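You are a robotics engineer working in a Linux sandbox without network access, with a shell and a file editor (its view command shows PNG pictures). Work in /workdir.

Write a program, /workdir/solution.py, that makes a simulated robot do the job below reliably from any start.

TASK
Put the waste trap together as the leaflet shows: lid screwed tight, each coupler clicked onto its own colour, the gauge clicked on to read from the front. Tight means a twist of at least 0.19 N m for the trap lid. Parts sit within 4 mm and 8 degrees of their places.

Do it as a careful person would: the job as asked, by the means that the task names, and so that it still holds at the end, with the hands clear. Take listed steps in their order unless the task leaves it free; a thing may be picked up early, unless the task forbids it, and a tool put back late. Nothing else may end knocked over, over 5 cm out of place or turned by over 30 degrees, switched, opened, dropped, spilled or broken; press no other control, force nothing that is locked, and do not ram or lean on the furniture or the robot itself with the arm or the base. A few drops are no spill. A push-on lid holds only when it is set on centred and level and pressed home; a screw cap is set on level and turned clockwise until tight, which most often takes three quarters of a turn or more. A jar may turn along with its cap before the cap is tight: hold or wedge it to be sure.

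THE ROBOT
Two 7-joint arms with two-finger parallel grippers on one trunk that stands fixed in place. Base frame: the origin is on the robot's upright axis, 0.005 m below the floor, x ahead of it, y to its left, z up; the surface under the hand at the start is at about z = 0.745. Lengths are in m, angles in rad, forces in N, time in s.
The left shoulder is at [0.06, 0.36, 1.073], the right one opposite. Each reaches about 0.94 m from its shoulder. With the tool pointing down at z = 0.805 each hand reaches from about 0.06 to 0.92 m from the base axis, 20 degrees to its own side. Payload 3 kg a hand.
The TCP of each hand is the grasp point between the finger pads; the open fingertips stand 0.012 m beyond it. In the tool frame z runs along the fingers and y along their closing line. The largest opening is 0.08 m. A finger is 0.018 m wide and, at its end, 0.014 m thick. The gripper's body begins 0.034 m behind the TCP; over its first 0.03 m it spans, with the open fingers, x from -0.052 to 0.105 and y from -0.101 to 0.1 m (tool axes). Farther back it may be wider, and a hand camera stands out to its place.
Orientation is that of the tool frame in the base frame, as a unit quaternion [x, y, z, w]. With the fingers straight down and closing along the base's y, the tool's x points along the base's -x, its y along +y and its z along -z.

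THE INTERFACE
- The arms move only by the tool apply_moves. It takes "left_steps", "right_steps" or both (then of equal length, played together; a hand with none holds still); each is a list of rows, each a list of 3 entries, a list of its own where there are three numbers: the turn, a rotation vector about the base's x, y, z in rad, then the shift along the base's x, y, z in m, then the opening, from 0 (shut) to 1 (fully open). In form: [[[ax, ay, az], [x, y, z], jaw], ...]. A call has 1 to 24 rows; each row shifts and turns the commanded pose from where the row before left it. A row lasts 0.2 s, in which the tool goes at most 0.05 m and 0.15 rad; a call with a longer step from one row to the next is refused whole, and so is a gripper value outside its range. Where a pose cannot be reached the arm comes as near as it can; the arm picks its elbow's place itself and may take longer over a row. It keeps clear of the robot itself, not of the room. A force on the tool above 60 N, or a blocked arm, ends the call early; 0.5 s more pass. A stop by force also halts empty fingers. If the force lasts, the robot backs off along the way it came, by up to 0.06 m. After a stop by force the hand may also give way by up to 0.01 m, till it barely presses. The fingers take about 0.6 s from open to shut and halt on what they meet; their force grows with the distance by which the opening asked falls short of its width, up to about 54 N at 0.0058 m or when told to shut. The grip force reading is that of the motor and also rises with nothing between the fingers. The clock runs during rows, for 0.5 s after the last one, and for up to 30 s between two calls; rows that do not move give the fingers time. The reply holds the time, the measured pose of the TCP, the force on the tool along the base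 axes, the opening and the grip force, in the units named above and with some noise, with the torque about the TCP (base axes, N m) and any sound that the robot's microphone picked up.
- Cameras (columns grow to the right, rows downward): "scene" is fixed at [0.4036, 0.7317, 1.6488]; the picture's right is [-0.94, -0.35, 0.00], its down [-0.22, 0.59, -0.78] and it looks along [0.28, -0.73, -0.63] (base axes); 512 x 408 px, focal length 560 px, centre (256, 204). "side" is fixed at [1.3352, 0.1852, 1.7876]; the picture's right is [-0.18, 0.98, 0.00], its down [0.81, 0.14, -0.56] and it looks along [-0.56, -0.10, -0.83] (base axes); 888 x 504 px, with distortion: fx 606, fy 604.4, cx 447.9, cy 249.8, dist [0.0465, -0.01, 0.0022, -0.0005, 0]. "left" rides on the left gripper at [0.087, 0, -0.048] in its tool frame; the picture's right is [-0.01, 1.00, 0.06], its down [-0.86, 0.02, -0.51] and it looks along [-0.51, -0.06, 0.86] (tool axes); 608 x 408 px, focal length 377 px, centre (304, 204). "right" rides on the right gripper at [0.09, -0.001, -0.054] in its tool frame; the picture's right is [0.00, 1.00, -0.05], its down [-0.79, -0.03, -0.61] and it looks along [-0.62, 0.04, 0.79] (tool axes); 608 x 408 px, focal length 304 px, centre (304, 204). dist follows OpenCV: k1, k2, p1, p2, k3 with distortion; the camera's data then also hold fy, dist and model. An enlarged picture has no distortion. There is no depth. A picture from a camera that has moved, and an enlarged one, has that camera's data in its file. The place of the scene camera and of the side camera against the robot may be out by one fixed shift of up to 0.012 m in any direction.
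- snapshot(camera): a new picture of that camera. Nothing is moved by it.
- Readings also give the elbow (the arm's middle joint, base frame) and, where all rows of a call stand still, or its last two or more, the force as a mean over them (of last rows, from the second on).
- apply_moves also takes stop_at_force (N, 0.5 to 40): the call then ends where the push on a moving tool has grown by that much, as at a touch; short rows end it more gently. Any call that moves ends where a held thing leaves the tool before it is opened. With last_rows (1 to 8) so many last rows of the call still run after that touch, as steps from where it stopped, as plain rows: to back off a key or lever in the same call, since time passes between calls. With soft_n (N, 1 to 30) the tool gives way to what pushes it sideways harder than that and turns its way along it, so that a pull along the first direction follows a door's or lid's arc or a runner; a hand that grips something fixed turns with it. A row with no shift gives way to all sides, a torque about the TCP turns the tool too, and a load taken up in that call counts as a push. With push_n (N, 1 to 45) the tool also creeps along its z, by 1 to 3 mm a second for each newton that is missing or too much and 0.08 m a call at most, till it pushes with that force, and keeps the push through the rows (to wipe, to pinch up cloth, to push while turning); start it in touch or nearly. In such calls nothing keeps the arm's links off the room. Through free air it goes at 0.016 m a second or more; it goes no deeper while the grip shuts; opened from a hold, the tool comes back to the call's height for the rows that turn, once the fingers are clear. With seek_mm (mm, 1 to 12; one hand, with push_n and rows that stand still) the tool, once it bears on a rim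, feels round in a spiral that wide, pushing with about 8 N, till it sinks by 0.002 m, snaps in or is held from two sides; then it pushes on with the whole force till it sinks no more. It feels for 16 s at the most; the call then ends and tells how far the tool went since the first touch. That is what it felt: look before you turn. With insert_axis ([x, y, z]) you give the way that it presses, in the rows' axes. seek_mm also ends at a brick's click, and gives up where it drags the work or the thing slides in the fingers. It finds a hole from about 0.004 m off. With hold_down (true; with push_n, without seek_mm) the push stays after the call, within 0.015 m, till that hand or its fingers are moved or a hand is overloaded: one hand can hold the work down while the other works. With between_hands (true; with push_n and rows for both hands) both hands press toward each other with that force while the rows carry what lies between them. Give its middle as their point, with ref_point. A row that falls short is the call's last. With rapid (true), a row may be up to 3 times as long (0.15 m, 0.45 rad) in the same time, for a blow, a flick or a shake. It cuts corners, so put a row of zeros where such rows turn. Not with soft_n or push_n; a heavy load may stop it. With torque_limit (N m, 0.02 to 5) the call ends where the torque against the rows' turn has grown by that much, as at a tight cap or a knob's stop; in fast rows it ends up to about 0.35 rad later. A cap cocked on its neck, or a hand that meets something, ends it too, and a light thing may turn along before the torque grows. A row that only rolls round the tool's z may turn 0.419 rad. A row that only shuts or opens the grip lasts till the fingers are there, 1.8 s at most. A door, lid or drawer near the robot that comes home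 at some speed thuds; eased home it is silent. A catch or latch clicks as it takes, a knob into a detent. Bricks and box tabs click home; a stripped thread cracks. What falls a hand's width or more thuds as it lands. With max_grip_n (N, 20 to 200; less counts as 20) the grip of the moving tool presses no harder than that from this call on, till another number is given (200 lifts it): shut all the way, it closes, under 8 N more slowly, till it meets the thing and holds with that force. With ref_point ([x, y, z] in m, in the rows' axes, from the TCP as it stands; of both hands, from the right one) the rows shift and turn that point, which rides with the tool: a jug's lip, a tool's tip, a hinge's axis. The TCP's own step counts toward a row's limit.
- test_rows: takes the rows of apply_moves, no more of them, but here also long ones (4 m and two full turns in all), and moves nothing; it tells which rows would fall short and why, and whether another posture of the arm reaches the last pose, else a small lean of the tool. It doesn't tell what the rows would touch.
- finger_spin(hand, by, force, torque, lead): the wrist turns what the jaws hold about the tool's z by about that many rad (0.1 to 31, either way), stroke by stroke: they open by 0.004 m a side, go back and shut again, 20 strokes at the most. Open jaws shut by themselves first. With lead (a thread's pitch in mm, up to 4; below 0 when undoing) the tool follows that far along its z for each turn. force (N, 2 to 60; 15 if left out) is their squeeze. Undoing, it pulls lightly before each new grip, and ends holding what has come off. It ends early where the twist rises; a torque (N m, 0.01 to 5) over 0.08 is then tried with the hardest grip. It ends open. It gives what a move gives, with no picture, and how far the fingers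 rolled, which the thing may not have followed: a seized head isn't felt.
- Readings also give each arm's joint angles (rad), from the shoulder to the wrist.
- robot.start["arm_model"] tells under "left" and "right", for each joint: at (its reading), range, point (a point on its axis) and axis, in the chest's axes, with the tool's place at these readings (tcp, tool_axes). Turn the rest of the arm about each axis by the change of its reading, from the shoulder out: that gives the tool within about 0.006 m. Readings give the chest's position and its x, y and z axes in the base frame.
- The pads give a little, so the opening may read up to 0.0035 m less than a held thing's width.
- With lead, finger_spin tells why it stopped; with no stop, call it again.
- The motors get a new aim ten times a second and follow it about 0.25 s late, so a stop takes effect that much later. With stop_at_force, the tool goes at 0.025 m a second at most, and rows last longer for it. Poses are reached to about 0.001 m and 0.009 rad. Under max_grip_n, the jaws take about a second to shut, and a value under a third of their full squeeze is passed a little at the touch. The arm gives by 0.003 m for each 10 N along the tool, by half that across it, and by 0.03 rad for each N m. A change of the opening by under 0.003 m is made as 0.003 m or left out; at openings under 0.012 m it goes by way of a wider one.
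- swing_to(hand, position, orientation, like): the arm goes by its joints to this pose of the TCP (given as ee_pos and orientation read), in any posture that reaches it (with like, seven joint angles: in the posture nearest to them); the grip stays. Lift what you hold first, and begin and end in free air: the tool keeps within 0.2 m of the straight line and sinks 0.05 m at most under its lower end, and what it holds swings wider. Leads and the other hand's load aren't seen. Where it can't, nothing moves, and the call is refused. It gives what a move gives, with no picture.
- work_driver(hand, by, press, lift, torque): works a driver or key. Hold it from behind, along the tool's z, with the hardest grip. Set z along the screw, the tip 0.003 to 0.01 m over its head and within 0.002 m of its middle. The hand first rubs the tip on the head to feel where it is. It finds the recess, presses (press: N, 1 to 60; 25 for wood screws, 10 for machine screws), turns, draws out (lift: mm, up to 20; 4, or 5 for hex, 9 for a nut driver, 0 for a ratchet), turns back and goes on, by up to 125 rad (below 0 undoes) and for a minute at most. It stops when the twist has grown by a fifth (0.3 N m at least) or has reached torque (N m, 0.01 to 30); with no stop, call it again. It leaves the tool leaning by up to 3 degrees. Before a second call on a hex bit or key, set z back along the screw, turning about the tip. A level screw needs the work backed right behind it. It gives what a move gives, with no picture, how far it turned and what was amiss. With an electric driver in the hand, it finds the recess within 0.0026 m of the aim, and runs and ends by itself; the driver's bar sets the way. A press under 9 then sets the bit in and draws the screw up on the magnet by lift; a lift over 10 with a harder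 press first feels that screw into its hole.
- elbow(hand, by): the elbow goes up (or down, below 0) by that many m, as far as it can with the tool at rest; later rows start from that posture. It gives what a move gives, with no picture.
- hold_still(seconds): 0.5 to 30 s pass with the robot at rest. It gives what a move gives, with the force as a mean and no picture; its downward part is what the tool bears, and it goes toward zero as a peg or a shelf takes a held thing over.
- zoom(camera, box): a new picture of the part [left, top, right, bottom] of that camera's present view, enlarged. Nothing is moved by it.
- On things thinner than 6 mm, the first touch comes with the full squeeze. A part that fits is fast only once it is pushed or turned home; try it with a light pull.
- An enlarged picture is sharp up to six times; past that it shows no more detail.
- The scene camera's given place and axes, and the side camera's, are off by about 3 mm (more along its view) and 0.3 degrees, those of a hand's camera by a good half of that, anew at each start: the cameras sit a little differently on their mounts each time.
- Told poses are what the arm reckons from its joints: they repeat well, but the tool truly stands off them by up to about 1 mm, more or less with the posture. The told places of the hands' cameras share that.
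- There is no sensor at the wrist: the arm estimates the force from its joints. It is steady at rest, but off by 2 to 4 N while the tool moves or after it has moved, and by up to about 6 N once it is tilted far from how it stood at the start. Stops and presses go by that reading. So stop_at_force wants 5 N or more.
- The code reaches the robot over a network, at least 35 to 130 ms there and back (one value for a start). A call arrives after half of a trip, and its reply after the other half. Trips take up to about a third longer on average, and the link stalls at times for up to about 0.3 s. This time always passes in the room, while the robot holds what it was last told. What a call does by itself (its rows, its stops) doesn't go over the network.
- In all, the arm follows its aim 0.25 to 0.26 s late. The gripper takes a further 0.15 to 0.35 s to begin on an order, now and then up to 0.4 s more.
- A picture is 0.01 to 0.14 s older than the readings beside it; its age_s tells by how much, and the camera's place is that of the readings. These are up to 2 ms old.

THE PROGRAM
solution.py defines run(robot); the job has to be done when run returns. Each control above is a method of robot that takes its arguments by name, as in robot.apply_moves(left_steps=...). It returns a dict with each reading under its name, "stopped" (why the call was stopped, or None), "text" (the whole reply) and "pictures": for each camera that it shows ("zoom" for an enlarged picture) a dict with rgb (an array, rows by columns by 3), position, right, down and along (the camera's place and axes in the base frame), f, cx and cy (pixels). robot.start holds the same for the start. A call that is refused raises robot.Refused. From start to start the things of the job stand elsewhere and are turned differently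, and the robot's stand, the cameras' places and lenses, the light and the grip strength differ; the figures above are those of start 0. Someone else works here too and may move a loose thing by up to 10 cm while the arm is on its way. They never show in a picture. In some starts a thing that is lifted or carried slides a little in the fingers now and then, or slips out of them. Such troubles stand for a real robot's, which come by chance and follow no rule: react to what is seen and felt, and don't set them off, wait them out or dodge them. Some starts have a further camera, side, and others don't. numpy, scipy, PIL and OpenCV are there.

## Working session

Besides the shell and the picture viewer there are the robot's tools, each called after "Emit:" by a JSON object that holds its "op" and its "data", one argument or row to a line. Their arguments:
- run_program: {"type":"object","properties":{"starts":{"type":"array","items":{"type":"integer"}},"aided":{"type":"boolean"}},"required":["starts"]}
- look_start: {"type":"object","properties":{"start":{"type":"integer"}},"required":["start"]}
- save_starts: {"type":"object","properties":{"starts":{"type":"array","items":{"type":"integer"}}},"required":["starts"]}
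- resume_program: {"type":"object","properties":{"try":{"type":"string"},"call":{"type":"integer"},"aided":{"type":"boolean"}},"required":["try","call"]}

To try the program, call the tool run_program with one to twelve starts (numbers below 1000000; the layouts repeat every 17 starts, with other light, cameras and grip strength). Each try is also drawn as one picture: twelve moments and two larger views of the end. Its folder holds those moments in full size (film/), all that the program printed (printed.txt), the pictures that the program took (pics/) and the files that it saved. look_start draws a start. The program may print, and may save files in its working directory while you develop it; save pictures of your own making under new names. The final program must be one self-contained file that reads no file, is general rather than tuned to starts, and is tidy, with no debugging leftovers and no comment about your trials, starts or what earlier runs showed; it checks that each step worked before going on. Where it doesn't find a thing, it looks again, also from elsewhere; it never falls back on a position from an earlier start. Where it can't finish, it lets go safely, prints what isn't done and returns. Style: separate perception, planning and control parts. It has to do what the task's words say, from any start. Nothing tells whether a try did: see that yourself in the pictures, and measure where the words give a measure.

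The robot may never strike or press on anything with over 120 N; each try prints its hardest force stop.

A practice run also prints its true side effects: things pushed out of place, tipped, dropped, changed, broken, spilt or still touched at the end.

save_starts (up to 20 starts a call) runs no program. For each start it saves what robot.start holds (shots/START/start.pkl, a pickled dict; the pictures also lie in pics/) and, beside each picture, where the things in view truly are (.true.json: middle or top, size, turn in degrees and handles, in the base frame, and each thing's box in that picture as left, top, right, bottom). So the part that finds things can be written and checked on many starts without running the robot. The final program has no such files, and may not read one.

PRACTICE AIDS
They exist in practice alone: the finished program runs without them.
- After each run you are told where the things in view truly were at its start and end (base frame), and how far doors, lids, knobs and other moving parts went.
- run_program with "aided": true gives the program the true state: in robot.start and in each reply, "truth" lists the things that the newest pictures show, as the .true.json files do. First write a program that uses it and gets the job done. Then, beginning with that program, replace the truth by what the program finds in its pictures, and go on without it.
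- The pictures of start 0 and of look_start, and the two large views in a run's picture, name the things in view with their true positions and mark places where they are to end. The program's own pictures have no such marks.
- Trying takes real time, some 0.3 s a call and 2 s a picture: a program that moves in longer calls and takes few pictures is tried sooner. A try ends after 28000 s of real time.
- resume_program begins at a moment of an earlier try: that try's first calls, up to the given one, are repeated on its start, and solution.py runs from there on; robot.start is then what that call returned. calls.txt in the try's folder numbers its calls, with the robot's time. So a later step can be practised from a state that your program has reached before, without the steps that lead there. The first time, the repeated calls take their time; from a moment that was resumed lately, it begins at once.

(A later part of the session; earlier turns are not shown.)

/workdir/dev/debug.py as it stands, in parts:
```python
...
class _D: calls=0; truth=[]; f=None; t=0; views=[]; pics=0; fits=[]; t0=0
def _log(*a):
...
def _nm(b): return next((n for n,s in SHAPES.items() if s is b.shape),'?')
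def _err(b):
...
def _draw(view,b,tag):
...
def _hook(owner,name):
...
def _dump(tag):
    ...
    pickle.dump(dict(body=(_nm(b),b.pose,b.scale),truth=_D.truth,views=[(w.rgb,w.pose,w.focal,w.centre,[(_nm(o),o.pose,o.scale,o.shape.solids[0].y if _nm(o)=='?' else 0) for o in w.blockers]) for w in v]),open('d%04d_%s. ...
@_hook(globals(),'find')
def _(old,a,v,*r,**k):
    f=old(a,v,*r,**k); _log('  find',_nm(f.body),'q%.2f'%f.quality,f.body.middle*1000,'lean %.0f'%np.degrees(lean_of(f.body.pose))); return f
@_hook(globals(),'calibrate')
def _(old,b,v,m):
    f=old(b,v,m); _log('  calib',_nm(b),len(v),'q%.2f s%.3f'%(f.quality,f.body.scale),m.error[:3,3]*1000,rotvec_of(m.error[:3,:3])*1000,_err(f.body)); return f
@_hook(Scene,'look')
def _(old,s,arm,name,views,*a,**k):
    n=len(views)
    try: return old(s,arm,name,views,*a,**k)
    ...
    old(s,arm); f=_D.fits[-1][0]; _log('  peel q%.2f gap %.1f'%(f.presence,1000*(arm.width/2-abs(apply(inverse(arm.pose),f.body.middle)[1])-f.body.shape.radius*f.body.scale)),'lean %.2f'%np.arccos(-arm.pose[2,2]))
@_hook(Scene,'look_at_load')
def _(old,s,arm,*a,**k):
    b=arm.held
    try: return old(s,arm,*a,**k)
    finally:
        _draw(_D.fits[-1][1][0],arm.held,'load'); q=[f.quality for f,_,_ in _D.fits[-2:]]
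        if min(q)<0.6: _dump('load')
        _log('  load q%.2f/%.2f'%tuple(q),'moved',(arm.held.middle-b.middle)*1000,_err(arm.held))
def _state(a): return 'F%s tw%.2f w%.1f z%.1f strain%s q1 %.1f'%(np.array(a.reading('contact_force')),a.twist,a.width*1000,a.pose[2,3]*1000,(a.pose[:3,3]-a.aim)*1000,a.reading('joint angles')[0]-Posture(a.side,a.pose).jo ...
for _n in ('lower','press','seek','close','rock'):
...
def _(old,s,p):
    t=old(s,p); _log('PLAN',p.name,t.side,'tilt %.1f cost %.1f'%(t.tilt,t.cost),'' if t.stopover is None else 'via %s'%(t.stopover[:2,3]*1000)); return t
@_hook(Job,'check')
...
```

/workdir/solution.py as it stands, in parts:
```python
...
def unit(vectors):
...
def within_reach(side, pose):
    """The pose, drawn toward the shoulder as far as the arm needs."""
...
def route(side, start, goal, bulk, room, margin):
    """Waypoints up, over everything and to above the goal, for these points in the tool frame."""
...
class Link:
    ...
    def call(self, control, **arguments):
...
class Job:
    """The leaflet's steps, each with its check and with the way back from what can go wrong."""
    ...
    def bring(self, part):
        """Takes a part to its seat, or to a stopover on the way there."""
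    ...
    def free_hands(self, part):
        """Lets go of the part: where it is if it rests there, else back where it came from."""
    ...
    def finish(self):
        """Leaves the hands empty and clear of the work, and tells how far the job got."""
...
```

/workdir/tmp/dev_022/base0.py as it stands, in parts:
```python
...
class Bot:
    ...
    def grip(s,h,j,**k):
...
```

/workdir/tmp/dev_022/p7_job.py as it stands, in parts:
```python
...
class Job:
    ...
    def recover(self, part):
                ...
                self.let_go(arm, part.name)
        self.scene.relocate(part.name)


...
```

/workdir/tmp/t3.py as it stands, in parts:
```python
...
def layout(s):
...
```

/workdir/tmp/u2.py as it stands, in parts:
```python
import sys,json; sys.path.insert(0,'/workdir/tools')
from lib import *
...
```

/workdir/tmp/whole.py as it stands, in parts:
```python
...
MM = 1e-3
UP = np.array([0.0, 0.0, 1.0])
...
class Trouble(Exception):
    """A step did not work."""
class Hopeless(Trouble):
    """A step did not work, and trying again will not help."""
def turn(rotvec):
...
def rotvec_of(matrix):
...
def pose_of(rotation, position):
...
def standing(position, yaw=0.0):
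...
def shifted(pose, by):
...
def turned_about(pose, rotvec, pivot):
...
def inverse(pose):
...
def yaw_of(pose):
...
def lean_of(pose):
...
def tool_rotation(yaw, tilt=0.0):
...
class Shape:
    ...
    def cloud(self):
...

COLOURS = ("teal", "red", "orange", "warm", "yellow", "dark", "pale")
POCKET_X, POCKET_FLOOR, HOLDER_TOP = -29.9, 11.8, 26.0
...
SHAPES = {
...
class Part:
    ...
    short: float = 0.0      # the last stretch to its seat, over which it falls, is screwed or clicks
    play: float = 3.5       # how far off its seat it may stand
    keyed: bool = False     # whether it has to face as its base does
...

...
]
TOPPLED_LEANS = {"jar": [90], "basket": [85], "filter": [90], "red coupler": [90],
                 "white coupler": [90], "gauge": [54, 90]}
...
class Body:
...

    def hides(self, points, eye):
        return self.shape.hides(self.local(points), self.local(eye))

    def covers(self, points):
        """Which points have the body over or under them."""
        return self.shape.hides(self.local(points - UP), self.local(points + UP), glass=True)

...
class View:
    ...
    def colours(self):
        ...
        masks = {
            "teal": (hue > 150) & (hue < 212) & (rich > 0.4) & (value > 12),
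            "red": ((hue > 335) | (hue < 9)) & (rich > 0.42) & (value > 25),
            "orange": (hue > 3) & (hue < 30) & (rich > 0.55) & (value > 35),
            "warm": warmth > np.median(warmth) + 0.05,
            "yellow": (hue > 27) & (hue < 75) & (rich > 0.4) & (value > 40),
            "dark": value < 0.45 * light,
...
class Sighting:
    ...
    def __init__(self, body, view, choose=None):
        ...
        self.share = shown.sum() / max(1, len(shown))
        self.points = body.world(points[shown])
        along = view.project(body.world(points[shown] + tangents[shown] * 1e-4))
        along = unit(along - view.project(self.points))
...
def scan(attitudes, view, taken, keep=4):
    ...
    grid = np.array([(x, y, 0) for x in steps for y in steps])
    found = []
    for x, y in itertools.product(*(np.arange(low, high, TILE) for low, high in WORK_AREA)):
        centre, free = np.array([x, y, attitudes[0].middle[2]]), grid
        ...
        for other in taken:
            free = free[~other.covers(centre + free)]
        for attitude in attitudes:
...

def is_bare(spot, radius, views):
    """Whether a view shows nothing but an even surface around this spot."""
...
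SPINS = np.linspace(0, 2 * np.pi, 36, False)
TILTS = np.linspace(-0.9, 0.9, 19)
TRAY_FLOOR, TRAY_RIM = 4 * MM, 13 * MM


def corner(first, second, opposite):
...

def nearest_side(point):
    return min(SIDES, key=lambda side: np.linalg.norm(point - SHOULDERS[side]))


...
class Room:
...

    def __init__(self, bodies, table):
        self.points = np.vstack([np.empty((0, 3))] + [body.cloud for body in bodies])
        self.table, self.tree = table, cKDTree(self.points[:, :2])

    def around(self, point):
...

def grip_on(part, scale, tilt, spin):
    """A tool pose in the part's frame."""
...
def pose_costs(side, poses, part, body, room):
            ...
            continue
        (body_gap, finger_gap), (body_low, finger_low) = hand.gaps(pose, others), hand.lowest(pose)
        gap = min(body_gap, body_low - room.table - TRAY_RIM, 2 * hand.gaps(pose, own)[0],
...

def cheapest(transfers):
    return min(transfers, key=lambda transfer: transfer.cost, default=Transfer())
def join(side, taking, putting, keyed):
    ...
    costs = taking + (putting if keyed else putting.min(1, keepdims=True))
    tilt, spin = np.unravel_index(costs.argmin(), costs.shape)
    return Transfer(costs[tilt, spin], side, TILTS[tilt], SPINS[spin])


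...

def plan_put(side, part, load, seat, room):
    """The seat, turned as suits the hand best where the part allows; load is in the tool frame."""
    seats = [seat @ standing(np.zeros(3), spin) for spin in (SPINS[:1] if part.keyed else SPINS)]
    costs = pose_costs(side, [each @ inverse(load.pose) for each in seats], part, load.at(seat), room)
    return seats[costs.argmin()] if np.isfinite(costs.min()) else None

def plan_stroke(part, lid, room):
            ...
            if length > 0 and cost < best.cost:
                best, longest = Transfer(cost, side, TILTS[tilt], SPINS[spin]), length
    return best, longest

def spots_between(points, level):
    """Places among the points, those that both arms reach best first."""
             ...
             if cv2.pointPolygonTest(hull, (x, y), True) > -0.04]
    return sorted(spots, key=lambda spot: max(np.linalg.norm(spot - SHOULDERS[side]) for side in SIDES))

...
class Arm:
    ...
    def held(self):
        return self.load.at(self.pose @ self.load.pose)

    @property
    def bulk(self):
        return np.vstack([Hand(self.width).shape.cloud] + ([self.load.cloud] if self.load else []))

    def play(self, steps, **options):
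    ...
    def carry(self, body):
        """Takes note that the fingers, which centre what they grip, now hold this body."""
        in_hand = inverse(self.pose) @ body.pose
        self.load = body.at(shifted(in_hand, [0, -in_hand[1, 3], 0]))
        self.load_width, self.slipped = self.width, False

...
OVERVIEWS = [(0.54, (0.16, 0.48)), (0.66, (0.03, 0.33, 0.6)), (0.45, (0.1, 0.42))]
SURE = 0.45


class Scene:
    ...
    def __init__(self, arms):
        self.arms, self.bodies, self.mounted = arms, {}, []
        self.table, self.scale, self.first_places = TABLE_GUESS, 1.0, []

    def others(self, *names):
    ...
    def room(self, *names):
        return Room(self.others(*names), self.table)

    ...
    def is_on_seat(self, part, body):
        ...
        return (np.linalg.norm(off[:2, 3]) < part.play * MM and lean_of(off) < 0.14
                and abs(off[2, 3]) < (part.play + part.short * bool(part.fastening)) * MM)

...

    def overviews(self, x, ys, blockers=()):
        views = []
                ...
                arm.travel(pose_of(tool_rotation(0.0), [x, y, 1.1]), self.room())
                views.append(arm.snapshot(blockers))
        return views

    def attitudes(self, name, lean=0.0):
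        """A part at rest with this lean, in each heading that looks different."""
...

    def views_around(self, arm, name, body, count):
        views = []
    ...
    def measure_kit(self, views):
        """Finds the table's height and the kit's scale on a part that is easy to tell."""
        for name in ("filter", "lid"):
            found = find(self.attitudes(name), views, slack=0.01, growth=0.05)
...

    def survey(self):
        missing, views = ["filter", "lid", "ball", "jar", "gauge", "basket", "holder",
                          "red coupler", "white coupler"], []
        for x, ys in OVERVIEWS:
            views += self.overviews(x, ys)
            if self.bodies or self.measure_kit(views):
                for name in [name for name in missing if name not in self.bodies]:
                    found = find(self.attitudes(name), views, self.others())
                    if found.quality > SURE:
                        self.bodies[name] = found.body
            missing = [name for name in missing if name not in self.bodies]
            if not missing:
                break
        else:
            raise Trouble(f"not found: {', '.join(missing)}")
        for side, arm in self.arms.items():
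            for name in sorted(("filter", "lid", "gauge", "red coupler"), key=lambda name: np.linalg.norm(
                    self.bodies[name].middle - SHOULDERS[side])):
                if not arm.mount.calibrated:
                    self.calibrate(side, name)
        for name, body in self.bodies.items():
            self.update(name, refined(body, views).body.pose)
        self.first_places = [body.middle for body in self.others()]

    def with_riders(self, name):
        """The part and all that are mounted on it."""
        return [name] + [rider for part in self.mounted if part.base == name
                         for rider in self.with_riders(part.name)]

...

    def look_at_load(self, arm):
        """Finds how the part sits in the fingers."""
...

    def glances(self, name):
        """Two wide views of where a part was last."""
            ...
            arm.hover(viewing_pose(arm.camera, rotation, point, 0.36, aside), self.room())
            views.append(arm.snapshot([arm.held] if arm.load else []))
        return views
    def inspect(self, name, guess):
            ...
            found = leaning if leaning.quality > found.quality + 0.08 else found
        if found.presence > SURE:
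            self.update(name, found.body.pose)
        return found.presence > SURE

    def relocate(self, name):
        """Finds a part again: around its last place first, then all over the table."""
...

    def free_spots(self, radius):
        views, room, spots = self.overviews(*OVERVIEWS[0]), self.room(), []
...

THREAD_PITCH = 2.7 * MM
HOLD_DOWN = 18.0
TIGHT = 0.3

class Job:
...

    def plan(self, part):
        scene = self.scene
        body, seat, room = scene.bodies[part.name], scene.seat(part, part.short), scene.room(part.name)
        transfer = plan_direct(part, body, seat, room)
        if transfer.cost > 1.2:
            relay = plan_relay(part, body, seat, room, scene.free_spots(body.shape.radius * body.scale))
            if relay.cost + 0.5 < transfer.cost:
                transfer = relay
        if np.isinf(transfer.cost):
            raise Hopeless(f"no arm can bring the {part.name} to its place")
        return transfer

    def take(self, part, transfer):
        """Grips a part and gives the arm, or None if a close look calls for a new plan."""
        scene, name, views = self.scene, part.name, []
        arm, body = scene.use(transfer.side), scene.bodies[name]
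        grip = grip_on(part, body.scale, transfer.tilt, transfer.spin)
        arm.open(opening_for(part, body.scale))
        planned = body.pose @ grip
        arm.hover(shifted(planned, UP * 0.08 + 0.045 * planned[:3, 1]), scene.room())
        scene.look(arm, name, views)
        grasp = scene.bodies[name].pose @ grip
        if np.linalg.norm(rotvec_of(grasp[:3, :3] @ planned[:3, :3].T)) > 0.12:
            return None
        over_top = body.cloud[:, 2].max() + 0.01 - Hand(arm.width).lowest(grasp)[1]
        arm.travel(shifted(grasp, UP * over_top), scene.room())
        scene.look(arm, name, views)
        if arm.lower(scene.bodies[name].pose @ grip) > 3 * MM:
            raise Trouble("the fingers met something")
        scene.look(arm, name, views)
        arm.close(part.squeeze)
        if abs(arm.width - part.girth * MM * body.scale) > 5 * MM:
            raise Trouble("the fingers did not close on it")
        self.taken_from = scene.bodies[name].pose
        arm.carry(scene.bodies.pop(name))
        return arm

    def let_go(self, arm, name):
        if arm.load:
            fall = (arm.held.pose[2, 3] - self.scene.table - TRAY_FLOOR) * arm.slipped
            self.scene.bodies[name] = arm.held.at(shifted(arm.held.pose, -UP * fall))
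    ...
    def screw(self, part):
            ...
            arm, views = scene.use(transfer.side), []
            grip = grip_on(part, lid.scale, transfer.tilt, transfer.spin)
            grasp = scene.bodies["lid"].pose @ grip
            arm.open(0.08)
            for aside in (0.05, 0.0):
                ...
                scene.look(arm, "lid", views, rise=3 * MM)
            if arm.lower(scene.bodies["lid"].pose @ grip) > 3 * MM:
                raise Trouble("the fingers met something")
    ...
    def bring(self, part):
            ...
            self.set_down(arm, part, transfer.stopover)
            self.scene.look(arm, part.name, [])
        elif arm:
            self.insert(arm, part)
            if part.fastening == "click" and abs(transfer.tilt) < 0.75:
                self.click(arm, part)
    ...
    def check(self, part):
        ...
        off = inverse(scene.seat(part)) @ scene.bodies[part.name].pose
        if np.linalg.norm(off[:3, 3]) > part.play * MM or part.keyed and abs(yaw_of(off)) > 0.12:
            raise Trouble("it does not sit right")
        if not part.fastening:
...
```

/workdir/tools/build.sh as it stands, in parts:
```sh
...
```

```bash
cd /workdir && cp -r dev tmp/dev_033 && cat > tmp/e1.py <<'EOF'
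import sys; sys.path.insert(0,'/workdir/tools')
from ed import *
# ---- colours
rep('''"teal": (hue > 150) & (hue < 212) & (rich > 0.4) & (value > 12),
            "red": ((hue > 335) | (hue < 9)) & (rich > 0.42) & (value > 25),
            "orange": (hue > 3) & (hue < 30) & (rich > 0.55) & (value > 35),''',
'''"teal": (hue > 150) & (hue < 212) & (rich > 0.32) & (value > 12),
            "red": ((hue > 330) | (hue < 9)) & (rich > 0.36) & (value > 25),
            "orange": ((hue > 352) | (hue < 32)) & (rich > 0.4) & (value > 35),''')
rep('(hue < 75) & (rich > 0.4) & (value > 40)','(hue < 75) & (rich > 0.22) & (value > 0.4 * light)')
# ---- imprint
rep('''COLOURS = ("teal",''','''class Imprint(Shape):
    """A shape whose edges are those that one picture showed of it."""

    def __init__(self, shape, points, tangents):
        super().__init__(shape.solids, shape.spacing)
        self.points, self.tangents = points, tangents

    def outline(self, eye):
        return self.points, self.tangents


COLOURS = ("teal",''')
rep('''        self.points = body.world(points[shown])
''','''        self.points, self.tangents = body.world(points[shown]), tangents[shown]
''')
rep('''def is_bare(''','''def pinched(tool, shift, rise, pivot):
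    """The freedom of a body between the fingers of a tool at this pose."""
    axes = np.column_stack([np.cross(tool[:3, 1], UP), tool[:3, 1], UP])
    return Freedom(np.array([shift, 0.3 * MM, rise, 0.003, pivot, 0, 0]), pose_of(axes, tool[:3, 3]))


def imprint_of(body, view):
    seen = Sighting(body, view)
    pixels, gaps = seen.nearest_edges()
    across = ((pixels - view.project(seen.points)) * seen.normals).sum(1)
    sizes = np.array([view.pixel_size(point) for point in seen.points])
    points = seen.points + (across * sizes)[:, None] * seen.normals @ view.pose[:3, :2].T
    clear = gaps * seen.pixel < 1.5 * MM
    return Imprint(body.shape, body.local(points[clear]), seen.tangents[clear])


def is_bare(''')
between('''    def look_at_load(self, arm):''','''    def glances(''','''    def note_load(self, arm):
        """Remembers how the part looks as it has just been gripped."""
        view = arm.zoom(arm.held)
        arm.held = fit(arm.held, [view], pinched(arm.pose, 0.6 * MM, 0.4 * MM, 0.004)).body
        self.imprint = imprint_of(arm.held, view)

    def look_at_load(self, arm):
        """Finds out whether the part has slid in the fingers, and by how much."""
        body, views = replace(arm.held, shape=self.imprint), [arm.zoom(arm.held)]
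        still = judge(body, views)
        slid = fit(body, views, pinched(arm.pose, 3 * MM, 5 * MM, 0.1), 1200)
        if max(still.edges, slid.edges) < 0.8 * SURE:
            raise Trouble("it does not sit in the fingers as expected")
        if slid.edges > still.edges + 0.1:
            arm.held = arm.held.at(slid.body.pose)

''')
rep('''        self.table, self.scale, self.first_places = TABLE_GUESS, 1.0, []
''','''        self.table, self.scale = TABLE_GUESS, 1.0
        self.first_places, self.failed_grasps, self.imprint = [], [], None
''')
rep('''        return self.load.at(self.pose @ self.load.pose)
''','''        return self.load.at(self.pose @ self.load.pose)

    @held.setter
    def held(self, body):
        self.load = body.at(inverse(self.pose) @ body.pose)
''')
between('''        """Takes note that the fingers, which centre''','''        self.load_width, self.slipped = self.width''','''        """Takes note that the fingers, which centre and square what they grip, hold this body."""
        in_hand = inverse(self.pose) @ body.pose
        in_hand = turned_about(in_hand, np.cross([0, in_hand[1, 2], 0], in_hand[:3, 2]), np.zeros(3))
        self.load = body.at(shifted(in_hand, [0, -in_hand[1, 3], 0]))
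''')
rep('''        arm.carry(scene.bodies.pop(name))
''','''        arm.carry(scene.bodies.pop(name))
        scene.note_load(arm)
''')
# ---- seat tolerance
rep('''    play: float = 3.5       # how far off its seat it may stand''','''    play: float = 5.5       # how far beside its seat it may seem to stand''')
rep('''abs(off[2, 3]) < (part.play + part.short * bool(part.fastening)) * MM)''','''abs(off[2, 3]) < SEATED + part.short * MM * bool(part.fastening))''')
rep('''SURE = 0.45
''','''SURE = 0.45
SEATED = 4 * MM
''')
rep('''        if np.linalg.norm(off[:3, 3]) > part.play * MM or part.keyed and abs(yaw_of(off)) > 0.12:
''','''        turned = part.keyed and abs(yaw_of(off)) > 0.12
        if turned or off[2, 3] > SEATED or not scene.is_on_seat(part, scene.bodies[part.name]):
''')
# ---- planning
rep('''TILTS = np.linspace(-0.9, 0.9, 19)
''','''TILTS = np.linspace(-3.1, 3.1, 63)
GRIPS = np.array([[pose_of(tool_rotation(spin, tilt), np.zeros(3)) for spin in SPINS] for tilt in TILTS])
''')
rep('''    def __init__(self, bodies, table):
        self.points = np.vstack([np.empty((0, 3))] + [body.cloud for body in bodies])
        self.table, self.tree = table, cKDTree(self.points[:, :2])
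''','''    def __init__(self, bodies, table, failed_grasps):
        self.points = np.vstack([np.empty((0, 3))] + [body.cloud for body in bodies])
        self.table, self.failed_grasps = table, failed_grasps
        self.tree = cKDTree(self.points[:, :2])

    def warning(self, pose):
        """How much a tool pose is like those that could not be taken."""
        return sum((pose[:3, 1] @ other[:3, 1]) ** 8 * (1 + (pose[:3, 0] @ other[:3, 0] > 0.98))
                   for other in self.failed_grasps if np.linalg.norm((pose - other)[:3, 3]) < 0.02)
''')
rep('Room(self.others(*names), self.table)','Room(self.others(*names), self.table, self.failed_grasps)')
between('''def grip_on(''','''def cheapest(''','''def grasps_on(part, body):
    """The tool poses that grip a body, by tilt and by spin, with the fingertips off the ground."""
    from_top = part.tips * body.scale + 11 * np.cos(TILTS) + 9 * np.abs(np.sin(TILTS))
    grips = GRIPS.copy()
    grips[..., 2, 3] = np.where(np.abs(TILTS) < 1.8, from_top, 18)[:, None] * MM
    poses = body.pose @ grips
    fingers = Hand(opening_for(part, body.scale)).corners[len(HAND):].reshape(-1, 3)
    lowest = (poses[..., 2, :3] @ fingers.T).min(-1) + poses[..., 2, 3]
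    poses[..., 2, 3] += np.maximum(0, body.cloud[:, 2].min() + 2 * MM - lowest)
    return poses


def pose_costs(side, poses, part, body, room):
    """How awkward each tool pose is for holding a body: infinite where it cannot be taken."""
    hand, others, own = Hand(opening_for(part, body.scale)), room.around(body.middle), body.cloud
    costs = np.full(poses.shape[:-2], np.inf)
    level = np.abs(poses[..., 2, 1]) < 0.02 + 0.09 * np.sin(lean_of(body.pose))
    for index in zip(*np.nonzero(level & (poses[..., 2, 2] < -0.55))):
        pose = poses[index]
        posture = Posture(side, pose)
        if posture.spare < 0:
            continue
        (body_gap, finger_gap), (body_low, finger_low) = hand.gaps(pose, others), hand.lowest(pose)
        gap = min(body_gap, body_low - room.table - TRAY_RIM, 2 * hand.gaps(pose, own)[0],
                  3.5 * finger_gap)
        if gap > 2 * MM:
            costs[index] = (2 * max(0.0, 1 - gap / 0.015) ** 2 + room.warning(pose)
                            + 0.3 * max(0.0, 1 - posture.spare / 0.015) + 0.01 * abs(posture.roll)
                            + 2 * (1 + pose[2, 2]) + 0.3 * max(0.0, -pose[2, 0]))
    return costs


def grip_costs(side, part, body, room):
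    """The cost of each grip on a body, by tilt and by spin."""
    squareness = np.maximum(0, 1 - np.abs(np.sin(TILTS[:, None])) / 0.29) ** 2
    return pose_costs(side, grasps_on(part, body), part, body, room) + part.catches * squareness


@dataclass
class Transfer:
    """One arm takes a part with a grip and brings it to its seat or to a stopover."""
    cost: float = np.inf
    side: str = ""
    grip: tuple = ()
    stopover: np.ndarray = None

    def grasp(self, part, body):
        return grasps_on(part, body)[self.grip]


''')
rep('(body_gap, finger_gap), (body_low, finger_low) = hand.gaps(pose, others), hand.lowest(pose)','(body_gap, finger_gap), body_low = hand.gaps(pose, others), hand.lowest(pose)[0]')
rep('''    tilt, spin = np.unravel_index(costs.argmin(), costs.shape)
    return Transfer(costs[tilt, spin], side, TILTS[tilt], SPINS[spin])
''','''    return Transfer(costs.min(), side, np.unravel_index(costs.argmin(), costs.shape))
''')
rep('Transfer(cost, side, TILTS[tilt], SPINS[spin]), length','Transfer(cost, side, (tilt, spin)), length')
rep('''def plan_put(''','''def plan_righting(part, body, room, spots):
    """The first leg of the best way to stand a toppled part up, laying it down anew if need be."""
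    def releases(spot, lean, yaw, onward):
        """The ways to let go so that the part tips into this attitude."""
        poses = [(body.resting(spot, lean + tip, yaw).pose, onward + 4 * tip) for tip in (0, 0.15, 0.3)]
        return [(side, pose, cost + grip_costs(side, part, body.at(pose), room))
                for pose, cost in poses for side in SIDES if np.isfinite(cost)]

    def leg(start, ends):
        taking = {side: grip_costs(side, part, start, room) for side in SIDES}
        return cheapest(replace(join(side, taking[side], putting, False), stopover=pose)
                        for side, pose, putting in ends)

    places = list(itertools.product(spots, SPINS[::3]))
    upright = [end for spot, yaw in places for end in releases(spot, 0.1, yaw, 0.0)]
    best = leg(body, upright)
    if best.cost > 5:
        lying = [end for spot, yaw in places for end in releases(
            spot, np.pi / 2, yaw, 0.5 * leg(body.resting(spot, np.pi / 2, yaw), upright).cost + 2)]
        best = cheapest([best, leg(body, lying)])
    return best


def plan_put(''')
rep('''    costs = pose_costs(side, [each @ inverse(load.pose) for each in seats], part, load.at(seat), room)
''','''    costs = pose_costs(side, np.array(seats) @ inverse(load.pose), part, load.at(seat), room)
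''')
rep('''    def hides(self, points, eye):
        return self.shape.hides(self.local''','''    def resting(self, spot, lean, yaw):
        """The body with its middle over the spot and its lowest point level with it."""
        body = self.at(pose_of(turn(UP * yaw) @ turn([0, lean, 0]), np.zeros(3)))
        return body.at(shifted(body.pose, spot - [*body.middle[:2], min(0.0, body.cloud[:, 2].min())]))

    def hides(self, points, eye):
        return self.shape.hides(self.local''')
rep('''        """Which points have the body over or under them."""
        return self.shape.hides(self.local(points - UP), self.local(points + UP), glass=True)''',
'''        """Which points lie in or under the body."""
        return self.shape.hides(self.local(points), self.local(points + UP), glass=True)''')
rep('''            free = free[~other.covers(centre + free)]''','''            free = free[~other.covers([x, y, ankle] + free)]''')
rep('''    found = []
    for x, y in itertools.product(*(np.arange(low, high, TILE)''','''    found, ankle = [], attitudes[0].cloud[:, 2].min() + 8 * MM
    for x, y in itertools.product(*(np.arange(low, high, TILE)''')
between('''    def attitudes(self''','''    def views_around(''','''    def attitudes(self, name, lean=0.0, height=TRAY_FLOOR):
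        """A part at rest with this lean, in each heading that looks different."""
        body = Body(SHAPES[name], np.eye(4), self.scale)
        spot = UP * (self.table + height + {"holder": -4, "ball": 4}.get(name, 0) * MM)
        count = 24 if np.sin(lean) > 0.01 else body.shape.headings
        span = np.pi / 2 if name == "jar" and not lean else 2 * np.pi
        yaws = -np.pi / 2 + span * ((np.arange(count) + 0.5) / count - 0.5)
        return [body.resting(spot, lean, yaw) for yaw in yaws]

''')
between('TOPPLED_LEANS = {','','''TOPPLED_LEANS = np.radians([20, 54, 72, 88, 106, 163, 180])

''')
between('''    def relocate(self, name):''','''    def free_spots(''','''    def search(self, name, views):
        """Looks for a part in the views, upright first, and inspects what it most likely is."""
        taken = self.others(*self.with_riders(name))
        for view in views:
            view.blockers[1:] = taken
        rounds = [[(0.0, TRAY_FLOOR)]]
        if name != "holder":
            leans = TOPPLED_LEANS[:0] if name == "ball" else TOPPLED_LEANS
            rounds += [[(lean, height) for lean in [0.0, *leans]]
                       for height in (TRAY_FLOOR / 2, HOLDER_TOP * MM * self.scale)]
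        for rests in rounds:
            finds = [find(self.attitudes(name, *rest), views, taken) for rest in rests]
            for found in sorted(finds, key=lambda each: -each.quality)[:3]:
                if found.quality > 0.8 * SURE and self.inspect(name, found.body):
                    return True
        return False

    def relocate(self, name):
        """Finds a part again: around its last place first, then all over the table."""
        views = self.glances(name)
        found = refined(self.bodies[name], views)
        if found.quality > 0.8 * SURE and self.inspect(name, found.body) or self.search(name, views):
            return
        if not any(self.search(name, self.overviews(*viewpoints)) for viewpoints in OVERVIEWS):
            raise Hopeless(f"the {name} is not to be found")

''')
rep('''            views.append(arm.snapshot([arm.held] if arm.load else []))''','''            views.append(arm.snapshot(self.others(name)))''')
rep('''    def overviews(self, x, ys, blockers=()):''','''    def overviews(self, x, ys):''')
rep('''arm.snapshot(blockers))
        return views''','''arm.snapshot())
        return views''')
between('''    def plan(self, part):''','''    def let_go(''','''    def plan(self, part):
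        scene = self.scene
        body, seat, room = scene.bodies[part.name], scene.seat(part, part.short), scene.room(part.name)
        if lean_of(body.pose) > TOPPLED:
            transfer = plan_righting(part, body, room, scene.free_spots(part.name))
        else:
            transfer = plan_direct(part, body, seat, room)
            if transfer.cost > 1.2:
                relay = plan_relay(part, body, seat, room, scene.free_spots(part.name))
                transfer = relay if relay.cost + 0.5 < transfer.cost else transfer
        if np.isinf(transfer.cost):
            raise Hopeless(f"no arm can bring the {part.name} to its place")
        return transfer

    def reach_for(self, arm, grasp):
        """Lowers the open fingers to a grasp, or to just above a tray's rim that is in their way."""
        gap = arm.lower(grasp)
        if gap > 6 * MM:
            raise Trouble("the fingers met something")
        if gap > 2 * MM or arm.push > 0.7 * TOUCH_FORCE:
            arm.rise(1.5 * MM)

    def take(self, part, transfer):
        """Grips a part and gives the arm, or None if a close look calls for a new plan."""
        scene, name, views = self.scene, part.name, []
        arm, body = scene.use(transfer.side), scene.bodies[name]
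        planned = transfer.grasp(part, body)
        scene.failed_grasps.append(planned)
        arm.open(opening_for(part, body.scale))
        arm.hover(planned @ standing([0, 0.045, -0.08]), scene.room())
        scene.look(arm, name, views)
        grasp = transfer.grasp(part, scene.bodies[name])
        if np.linalg.norm(rotvec_of(grasp[:3, :3] @ planned[:3, :3].T)) > 0.12:
            scene.failed_grasps.pop()
            return None
        over_top = body.cloud[:, 2].max() + 0.01 - Hand(arm.width).lowest(grasp)[1]
        arm.travel(shifted(grasp, UP * over_top), scene.room())
        scene.look(arm, name, views)
        self.reach_for(arm, transfer.grasp(part, scene.bodies[name]))
        scene.look(arm, name, views)
        arm.close(part.squeeze)
        if abs(arm.width - (part.girth * body.scale - 3) * MM) > 7 * MM:
            raise Trouble("the fingers did not close on it")
        scene.failed_grasps.pop()
        self.taken_from = scene.bodies[name].pose
        arm.carry(scene.bodies.pop(name))
        scene.note_load(arm)
        return arm

''')
rep('''THREAD_PITCH = 2.7 * MM
''','''THREAD_PITCH = 2.7 * MM
TOPPLED = 0.12
''')
rep('''            grip = grip_on(part, lid.scale, transfer.tilt, transfer.spin)
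            grasp = scene.bodies["lid"].pose @ grip
''','''            grasp = transfer.grasp(part, scene.bodies["lid"])
''')
rep('''arm.lower(scene.bodies["lid"].pose @ grip) > 3 * MM''','''arm.lower(transfer.grasp(part, scene.bodies["lid"])) > 3 * MM''')
rep('''            self.scene.look(arm, part.name, [])
''','''            self.scene.relocate(part.name)
''')
rep('''abs(transfer.tilt) < 0.75''','''arm.pose[2, 2] < -0.73''')
between('''    def free_spots(''','''THREAD_PITCH =''','''    def free_spots(self, name):
        """Bare places among the parts where this one can be put down, roomy ones first."""
        views, room, spots = self.overviews(*OVERVIEWS[0]), self.room(name), []
        radius = self.bodies[name].shape.radius * self.scale
        places = spots_between(self.first_places, self.table + TRAY_FLOOR)
        for margin, spot in itertools.product((0.05, 0.025), places):
            apart = all(np.linalg.norm(spot - other) > 0.05 for other in spots)
            roomy = room.tree.query(spot[:2])[0] > radius + margin
            if apart and roomy and is_bare(spot, radius + 0.008, views):
                spots.append(spot)
        return sorted(spots, key=farthest_reach)[:10]


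''')
rep('''def spots_between(''','''def farthest_reach(spot):
    return max(np.linalg.norm(spot - shoulder) for shoulder in SHOULDERS.values())


def spots_between(''')
rep('''key=lambda spot: max(np.linalg.norm(spot - SHOULDERS[side]) for side in SIDES))''','key=farthest_reach)')
# ---- debug
between('''@_hook(Scene,'look_at_load')''','def _state(','''@_hook(Scene,'look_at_load')
def _(old,s,arm,*a,**k):
    b=arm.held
    try: return old(s,arm,*a,**k)
    finally:
        f,v,b0=_D.fits[-1]; _draw(v[0],replace(arm.held,shape=s.imprint),'load'); _D.fits.append((f,v,b)); q=(judge(b0,v).edges,f.edges)
        if min(q)<0.6: _dump('load')
        _log('  load q%.2f/%.2f'%q,_nm(b),len(s.imprint.points),'moved',(arm.held.middle-b.middle)*1000,_err(arm.held))
''')
rep("'tilt %.1f cost %.1f'%(t.tilt,t.cost),'' if t.stopover is None else 'via %s'%(t.stopover[:2,3]*1000))","'tilt %.1f cost %.1f'%(TILTS[t.grip[0]],t.cost),'' if t.stopover is None else 'via %s lean %.0f'%(t.stopover[:2,3]*1000,np.degrees(lean_of(t.stopover))))")
between("@_hook(globals(),'find')","@_hook(globals(),'calibrate')",'''@_hook(globals(),'find')
def _(old,a,v,*r,**k):
    f=old(a,v,*r,**k); _log('  find',_nm(f.body),'q%.2f'%f.quality,f.body.middle*1000,'lean %.0f'%np.degrees(lean_of(f.body.pose))); return f
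@_hook(Scene,'search')
def _(old,s,name,v):
    if name in s.bodies:
        _D.fits.append((None,v,s.bodies[name])); _dump('search%d'%len(v)); pickle.dump(({n:(b.pose,b.scale) for n,b in s.bodies.items()},s.table),open('s%04d.pkl'%_D.calls,'wb'))
    return old(s,name,v)
''')
EOF
python3 tmp/e1.py && tools/build.sh && cat tmp/t3.py
```

```text
1993 solution.py
import sys; sys.path.insert(0,'tools')
from lib import *
from tab import truth
def layout(s):
    T={}; C=[]
    ts=truth(s)
    for f in glob.glob(f'runs/01[48]_start{s}/data.pkl'): ts+=[t for t in pickle.load(open(f,'rb'))[1].values()]
    for t in ts:
        if t['name']=='hose coupler': C.append(t)
        else: T[t['name']]=t
    C.sort(key=lambda t:t['centre'][1]); T['white'],T['red']=C[0],C[-1]
    sc=T['waste trap holder']['size'][0]/0.170
    return {NAMES[n]:Body(SHAPES[NAMES[n]],standing([*t['centre'][:2],t['foot_top_z'][0]],np.radians(t['yaw'])),sc) for n,t in T.items() if n in NAMES}
if __name__=='__main__':
  for s in map(int,sys.argv[1:]):
    B=layout(s); table=B['holder'].pose[2,3]; B0=list(B.values()); out='%d:'%s; t0=time.time()
    for p in LEAFLET:
        base=B[p.base]; seat=pose_of(base.pose[:3,:3],base.world(np.array([p.seat[0],0,p.seat[1]])*MM))
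        room=Room([b for n,b in B.items() if n!=p.name],table); rel=shifted(seat,UP*p.short*MM*base.scale)
        t=plan_direct(p,B[p.name],rel,room); out+=' | %s %s %.1f c%.1f'%(p.name[:3],t.side[:1],t.tilt,t.cost)
        if t.cost>1.2:
            sp=[]
            for q in spots_between([b.middle for b in B0],table+0.004):
                if room.tree.query(q[:2])[0]>0.06 and all(np.linalg.norm(q-o)>0.06 for o in sp): sp.append(q)
            r=plan_relay(p,B[p.name],rel,room,sp[:6]); out+=' RELAY %s %.1f c%.1f'%(r.side[:1],r.tilt,r.cost)+(str(r.stopover[:2,3]) if r.stopover is not None else '')
        B[p.name]=B[p.name].at(seat@standing([0,0,0],0.31*(p.name=='lid')))
        if p.name=='lid':
            k,l=plan_stroke(p,B['lid'],room); out+=' stroke %s %.1f %.1f'%(k.side[:1],k.tilt,l)
    print(out,'t%.0f'%(time.time()-t0),flush=True)
```

```bash
cd /workdir && cat > tmp/e2.py <<'EOF'
import sys; sys.path.insert(0,'/workdir/tools')
from ed import *
rep('''    level = np.abs(poses[..., 2, 1]) < 0.02 + 0.09 * np.sin(lean_of(body.pose))
''','''    slope = np.sin(lean_of(body.pose))
    level = np.abs(poses[..., 2, 1]) < (0.1 * slope if slope > TOPPLED else 0.15)
''')
rep('''THREAD_PITCH = 2.7 * MM
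TOPPLED = 0.12
''','''THREAD_PITCH = 2.7 * MM
''')
rep('''TRAY_FLOOR, TRAY_RIM = 4 * MM, 13 * MM
''','''TRAY_FLOOR, TRAY_RIM = 4 * MM, 13 * MM
TOPPLED = 0.11
''')
rep('releases(spot, 0.1, yaw, 0.0)','releases(spot, 0.12, yaw, 0.0)')
rep('for tip in (0, 0.15, 0.3)]','for tip in (0, 0.14, 0.28)]')
between('''    def survey(self):''','''    def with_riders(''','''    def survey(self):
        views = []
        for viewpoints in OVERVIEWS:
            if len(self.bodies) < len(EASIEST_FIRST):
                views += self.overviews(*viewpoints)
                if self.bodies or self.measure_kit(views):
                    self.spot_parts(views)
        for side, arm in self.arms.items():
            marks = self.bodies.keys() & {"filter", "lid", "gauge", "red coupler"}
            for name in sorted(marks, key=lambda name: reach(side, self.bodies[name].middle)):
                if not arm.mount.calibrated:
                    self.calibrate(side, name)
        for name in EASIEST_FIRST:
            if name in self.bodies:
                self.update(name, refined(self.bodies[name], views).body.pose)
            elif not self.search(name, views):
                raise Hopeless(f"the {name} is not to be found")
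        self.first_places = [body.middle for body in self.others()]

    def spot_parts(self, views):
        """Notes the parts that the views show beyond doubt."""
        for name in EASIEST_FIRST:
            if name not in self.bodies:
                found = find(self.attitudes(name), views, self.others())
                if found.quality > 1.15 * SURE:
                    self.bodies[name] = found.body

''')
rep('''SURE = 0.45
''','''EASIEST_FIRST = ("filter", "lid", "ball", "jar", "gauge", "basket", "holder",
                 "red coupler", "white coupler")
SURE = 0.45
''')
rep('''def nearest_side(point):
    return min(SIDES, key=lambda side: np.linalg.norm(point - SHOULDERS[side]))
''','''def reach(side, point):
    return np.linalg.norm(point - SHOULDERS[side])


def nearest_side(point):
    return min(SIDES, key=lambda side: reach(side, point))
''')
rep('max(np.linalg.norm(spot - shoulder) for shoulder in SHOULDERS.values())','max(reach(side, spot) for side in SIDES)')
rep('''        if found.presence > SURE:
            self.update(name, found.body.pose)
''','''        if found.presence > SURE:
            self.bodies.setdefault(name, found.body)
            self.update(name, found.body.pose)
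''')
between('''        for name in ("filter", "lid"):''','''    def survey(''','''        finds = {name: find(self.attitudes(name), views, slack=0.01, growth=0.05)
                 for name in ("filter", "lid", "gauge")}
        for name in sorted(finds, key=lambda name: finds[name].quality < 1.4 * SURE):
            if finds[name].quality > SURE:
                self.bodies[name] = finds[name].body
                found = self.calibrate(nearest_side(finds[name].body.middle), name)
                if found.quality > SURE:
                    self.bodies[name] = found.body
                    self.table, self.scale = found.body.pose[2, 3] - TRAY_FLOOR, found.body.scale
                    return True
                del self.bodies[name]
        return False

''')
EOF
python3 tmp/e2.py; sed -i 's/Room(\[b for n,b in B.items() if n!=p.name\],table)/Room([b for n,b in B.items() if n!=p.name],table,[])/; s/\([trk]\)\.tilt/(TILTS[\1.grip[0]] if \1.grip else 9)/g' tmp/t3.py; python3 tmp/t3.py 0 15 16
for d in runs/033_*; do head -14 $d/log.txt | grep -E "find" ; done | awk '{n=$4; q=$5; if($5=="coupler") q=$6; a[n]=a[n]" "substr(q,3)} END{for(n in a) print n,a[n]}'
cat > tmp/u3.py <<'EOF'
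import sys; sys.path.insert(0,'/workdir/tools'); sys.path.insert(0,'/workdir/tmp')
from t3 import *
rng=np.random.default_rng(int(sys.argv[1]))
for trial in range(int(sys.argv[2])):
    s=rng.integers(17); B=layout(s); table=B['holder'].pose[2,3]; B0=list(B.values()); k=[0,2,3,4,5,7][trial%6]
    for p in LEAFLET[:k]:
        base=B[p.base]; B[p.name]=B[p.name].at(pose_of(base.pose[:3,:3],base.world(np.array([p.seat[0],0,p.seat[1]])*MM)))
    p=LEAFLET[k]; lean=rng.choice({'jar':[90],'basket':[85,85,180],'filter':[90,90,180],'lid':[90,163],'red coupler':[90],'gauge':[54,90,180]}[p.name])
    b=B[p.name].resting(np.array([*B[p.name].middle[:2],table+0.004]),np.radians(lean),rng.uniform(0,6.28))
    room=Room([b for n,b in B.items() if n!=p.name],table,[]); sp=[]; t0=time.time()
    for m,q in itertools.product((0.05,0.025),spots_between([b.middle for b in B0],table+0.004)):
        if room.tree.query(q[:2])[0]>b.shape.radius+m and all(np.linalg.norm(q-o)>0.05 for o in sp): sp.append(q)
    sp=sorted(sp,key=farthest_reach)[:10]
    t=plan_righting(p,b,room,sp)
    print(s,p.name,lean,len(sp),'cost %.1f'%t.cost,t.side,'tilt %.1f'%TILTS[t.grip[0]] if t.grip else '','to %.0f'%np.degrees(lean_of(t.stopover)) if t.grip else '','t%.0f'%(time.time()-t0),flush=True)
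EOF
timeout 500 python3 tmp/u3.py 0 18
```

```text
0: | jar l -3.1 cinf RELAY l -0.7 c1.4[ 0.69  -0.135] | bal r -0.1 c0.0 | bas r -0.6 c0.9 | fil r -0.5 c0.6 | lid r -0.3 c0.2 stroke r 0.3 4.2 | red r -0.2 c0.1 | whi r -0.2 c0.1 | gau r -0.2 c0.2 t5
15: | jar l -0.2 c0.1 | bal l 0.0 c0.0 | bas l -0.2 c0.1 | fil l -0.2 c0.1 | lid l -0.3 c0.2 stroke l -0.3 4.2 | red l -0.2 c0.1 | whi l -0.2 c0.1 | gau l -3.1 cinf RELAY r -0.3 c0.4[0.645 0.06 ] t5
16: | jar l -0.2 c0.2 | bal l 0.0 c0.0 | bas l -0.2 c0.2 | fil l -0.2 c0.2 | lid l -3.1 cinf RELAY r -0.7 c1.6[0.69 0.06] stroke l 0.3 3.7 | red l -0.3 c0.2 | whi l -0.4 c0.6 | gau l -3.1 cinf RELAY r -0.3 c1.9[ 0.72 -0.06] t8
gauge  .86 .88 .88 .85 .85 .85 .88 .83 .86 .87 .86 .86
jar  .73 .78 .74 .75 .76 .78 .69 .60 .77 .70 .68 .76
basket  .72 .64 .68 .64 .74 .73 .69 .71 .67 .69 .69 .71
ball  .67 .81 .87 .90 .92 .75 .90 .94 .87 .68 .89 .83
red  .65 .67 .67 .67 .68 .71 .57 .70 .72 .68 .66 .58
lid  .84 .86 .81 .80 .81 .83 .81 .84 .82 .82 .82 .82
white  .73 .73 .78 .77 .71 .72 .71 .78 .75 .76 .74 .72
holder  .72 .73 .72 .71 .66 .66 .69 .79 .68 .70 .71 .70
filter  .89 .89 .86 .89 .86 .87 .85 .50 .23 .14 .11 .91 .90 .85 .88
14 jar 90 10 cost inf left tilt -3.1 to 7 t13
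10 basket 85 10 cost 1.3 left tilt -1.1 to 7 t6
0 filter 90 10 cost 3.1 left tilt -1.7 to 90 t10
13 lid 163 10 cost 5.6 right tilt -2.8 to 106 t19
10 red coupler 90 10 cost inf left tilt -3.1 to 7 t10
9 gauge 180 10 cost inf left tilt -3.1 to 7 t12
11 jar 90 8 cost 3.3 left tilt 1.6 to 90 t10
0 basket 85 10 cost inf left tilt -3.1 to 7 t12
0 filter 180 10 cost 7.6 left tilt -2.7 to 106 t10
2 lid 90 10 cost inf left tilt -3.1 to 7 t16
9 red coupler 90 10 cost inf left tilt -3.1 to 7 t8
6 gauge 54 10 cost 3.4 right tilt 1.2 to 90 t16
0 jar 90 9 cost inf left tilt -3.1 to 7 t11
11 basket 85 10 cost 2.9 left tilt -1.5 to 90 t15
10 filter 90 10 cost 2.1 left tilt 0.9 to 23 t7
16 lid 90 10 cost 3.2 right tilt 0.6 to 15 t6
11 red coupler 90 10 cost inf left tilt -3.1 to 7 t12
11 gauge 90 10 cost 3.2 right tilt 1.6 to 90 t19
```

```bash
cd /workdir && cat > tmp/e3.py <<'EOF'
import sys; sys.path.insert(0,'/workdir/tools')
from ed import *
rep('''        gap = min(body_gap, body_low - room.table - TRAY_RIM, 2 * hand.gaps(pose, own)[0],
                  3.5 * finger_gap)''','''        gap = min(body_gap, 3.5 * finger_gap, 2 * hand.gaps(pose, own)[0],
                  0.6 * (body_low - room.table - TRAY_FLOOR))''')
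rep('for tip in (0, 0.14, 0.28)]','for tip in (0, 0.14, 0.26, 0.36)]')
EOF
python3 tmp/e3.py; cat >> tmp/u3.py <<'EOF'
    if np.isinf(t.cost):
        for side in SIDES:
            c=grip_costs(side,p,b,room).min(1); print('   take',side,TILTS[np.isfinite(c)].round(1),'free',TILTS[np.isfinite(grip_costs(side,p,b,Room([B['holder']],table,[])).min(1))].round(1)[[0,-1]] if np.isfinite(grip_costs(side,p,b,Room([B['holder']],table,[])).min()) else None,b.middle[:2].round(2))
EOF
timeout 550 python3 tmp/u3.py 0 18
```

```text
14 jar 90 10 cost inf left tilt -3.1 to 7 t18
   take left [] free None [0.9  0.12]
   take right [] free None [0.9  0.12]
10 basket 85 10 cost 1.3 left tilt -1.1 to 7 t8
0 filter 90 10 cost 3.1 left tilt -1.7 to 90 t14
13 lid 163 10 cost 5.3 right tilt -2.8 to 111 t25
10 red coupler 90 10 cost 2.8 left tilt 0.8 to 28 t8
9 gauge 180 10 cost 6.6 right tilt -2.8 to 111 t16
11 jar 90 8 cost 3.2 left tilt 1.6 to 90 t14
0 basket 85 10 cost inf left tilt -3.1 to 7 t16
   take left [] free None [ 0.88 -0.04]
   take right [] free None [ 0.88 -0.04]
0 filter 180 10 cost 5.7 left tilt 2.3 to 111 t14
2 lid 90 10 cost 2.6 left tilt 0.6 to 15 t9
9 red coupler 90 10 cost 2.8 right tilt 0.8 to 28 t6
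6 gauge 54 10 cost 3.0 right tilt 1.0 to 28 t9
0 jar 90 9 cost inf left tilt -3.1 to 7 t14
   take left [] free None [0.91 0.07]
   take right [] free None [0.91 0.07]
11 basket 85 10 cost 2.3 left tilt 0.5 to 7 t9
10 filter 90 10 cost 2.0 left tilt 0.9 to 22 t9
16 lid 90 10 cost 2.5 right tilt 0.6 to 15 t9
11 red coupler 90 10 cost 3.0 right tilt -1.3 to 28 t11
11 gauge 90 10 cost 3.1 right tilt 1.6 to 90 t25
```

```bash
cd /workdir && cat > tmp/e4.py <<'EOF'
import sys; sys.path.insert(0,'/workdir/tools')
from ed import *
rep('''    poses[..., 2, 3] += np.maximum(0, body.cloud[:, 2].min() + 2 * MM - lowest)
''','''    lift = np.maximum(0, body.cloud[:, 2].min() + 2 * MM - lowest)
    poses[..., :3, 3] += lift[..., None] * (UP - poses[..., :3, 1] * poses[..., 2:3, 1])
''')
rep('def pose_costs(side, poses, part, body, room):','def pose_costs(side, poses, part, body, room, slant=0.15):')
rep('''    """How awkward each tool pose is for holding a body: infinite where it cannot be taken."""
''','''    """How awkward each tool pose is for holding a body.

    The cost is infinite where the pose cannot be taken, or where its closing line slants too much.
    """
''')
between('''    slope = np.sin(lean_of(body.pose))''','''        pose = poses[index]''','''    off_axis = np.linalg.norm(body.local(poses[..., :3, 3])[..., :2], axis=-1)
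    usable = (np.abs(poses[..., 2, 1]) < slant) & (poses[..., 2, 2] < -0.55) & (off_axis < 12 * MM)
    for index in zip(*np.nonzero(usable)):
''')
rep('''+ 2 * (1 + pose[2, 2]) + 0.3 * max(0.0, -pose[2, 0]))''','''+ 2 * (1 + pose[2, 2]) + 0.3 * max(0.0, -pose[2, 0]) + 3 * abs(pose[2, 1]))''')
rep('def grip_costs(side, part, body, room):','def grip_costs(side, part, body, room, slant=0.15):')
rep('part, body, room) + part.catches * squareness','part, body, room, slant) + part.catches * squareness')
rep('grip_costs(side, part, body.at(pose), room))','grip_costs(side, part, body.at(pose), room, 0.01))')
rep('''    def leg(start, ends):
        taking = {side: grip_costs(side, part, start, room) for side in SIDES}''','''    def leg(start, ends, slant=0.55):
        taking = {side: grip_costs(side, part, start, room, slant) for side in SIDES}''')
between('''    best = leg(body, upright)''','''def plan_put(''','''    best = leg(body, upright)
    if best.cost < 5:
        return best
    lying = []
    for spot, yaw in places:
        onward = leg(body.resting(spot, np.pi / 2, yaw), upright, 0.01).cost
        lying += releases(spot, np.pi / 2, yaw, onward + 1)
    return cheapest([best, leg(body, lying)])


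''')
EOF
python3 tmp/e4.py; timeout 550 python3 tmp/u3.py 0 14 | grep -A2 -E "jar|basket|inf"
cat > dev/drop.py <<'EOF'

# ---------------- drop test harness ----------------
def _drop(job,part,arm,rng):
    scene=job.scene
    goal=pose_of(arm.pose[:3,:3],(scene.seat(part,part.entry+40)@inverse(arm.load.pose))[:3,3])
    path=route(arm.side,arm.pose,within_reach(arm.side,goal),arm.bulk,scene.room(),0.015)
    up=path[0][2,3]-arm.pose[2,3]; way=unit((goal[:3,3]-arm.pose[:3,3])*[1,1,0])*0.03
    n=1+int(up/0.04); steps=[UP*up/n]*n+[way]*3; k=int(rng.integers(max(1,n-2),n+1))
    rows=[[[0,0,0],list(map(float,s)),0.0 if i<k else min(1,(arm.width+0.008)/0.08)] for i,s in enumerate(steps[:k+3])]
    job.link.call('apply_moves',**{arm.side+'_steps':rows+[[[0,0,0],[0,0,0],rows[-1][2]]]*3}); arm.aim=arm.pose[:3,3]; arm.slipped=True
    _log('DROPPED',part.name)
def run(robot):
    job=Job(robot); scene=job.scene; scene.survey(); rng=np.random.default_rng(int(abs(robot.start['left_ee_pos'][0])*1e4))
    for i in rng.permutation(8)[:6]:
        part=LEAFLET[i]; res='?'
        try:
            arm=None
            for _ in range(3):
                try: arm=job.take(part,job.plan(part))
                except Hopeless: raise
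                except Trouble: job.free_hands(part); scene.relocate(part.name)
                if arm: break
            _drop(job,part,arm,rng); troubled=True; res=''
            for _ in range(6):
                try:
                    if troubled: job.free_hands(part); scene.relocate(part.name)
                    troubled=False; res+=' %.0f'%np.degrees(lean_of(scene.bodies[part.name].pose))
                    if lean_of(scene.bodies[part.name].pose)<TOPPLED: res+=' OK'; break
                    job.bring(part)
                except Hopeless: raise
                except Trouble as t: troubled=True; res+=' T'
        except Trouble as t:
            res+=' FAIL '+str(t)
            try: job.free_hands(part)
            except Trouble: pass
        except Exception: _log(traceback.format_exc()); res='CRASH'; break
        _log('RESULT',part.name,res)
    job.finish(); _log('END')
EOF
tools/build.sh; cat dev/drop.py >> solution.py
```

```text
14 jar 90 10 cost inf left tilt -3.1 to 7 t17
   take left [] free None [0.9  0.12]
   take right [] free None [0.9  0.12]
10 basket 85 10 cost 1.3 left tilt -1.1 to 7 t8
0 filter 90 10 cost 3.1 left tilt -1.7 to 90 t14
13 lid 163 10 cost 5.3 right tilt -2.8 to 111 t25
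--
11 jar 90 8 cost 3.0 left tilt 1.6 to 90 t13
0 basket 85 10 cost 2.7 right tilt -1.1 to 7 t7
0 filter 180 10 cost 5.7 left tilt 2.3 to 111 t14
2 lid 90 10 cost 2.6 left tilt 0.6 to 15 t9
--
0 jar 90 9 cost inf left tilt -3.1 to 7 t13
   take left [] free None [0.91 0.07]
   take right [] free None [0.91 0.07]
11 basket 85 10 cost 2.3 left tilt 0.5 to 7 t8
2011 solution.py
```

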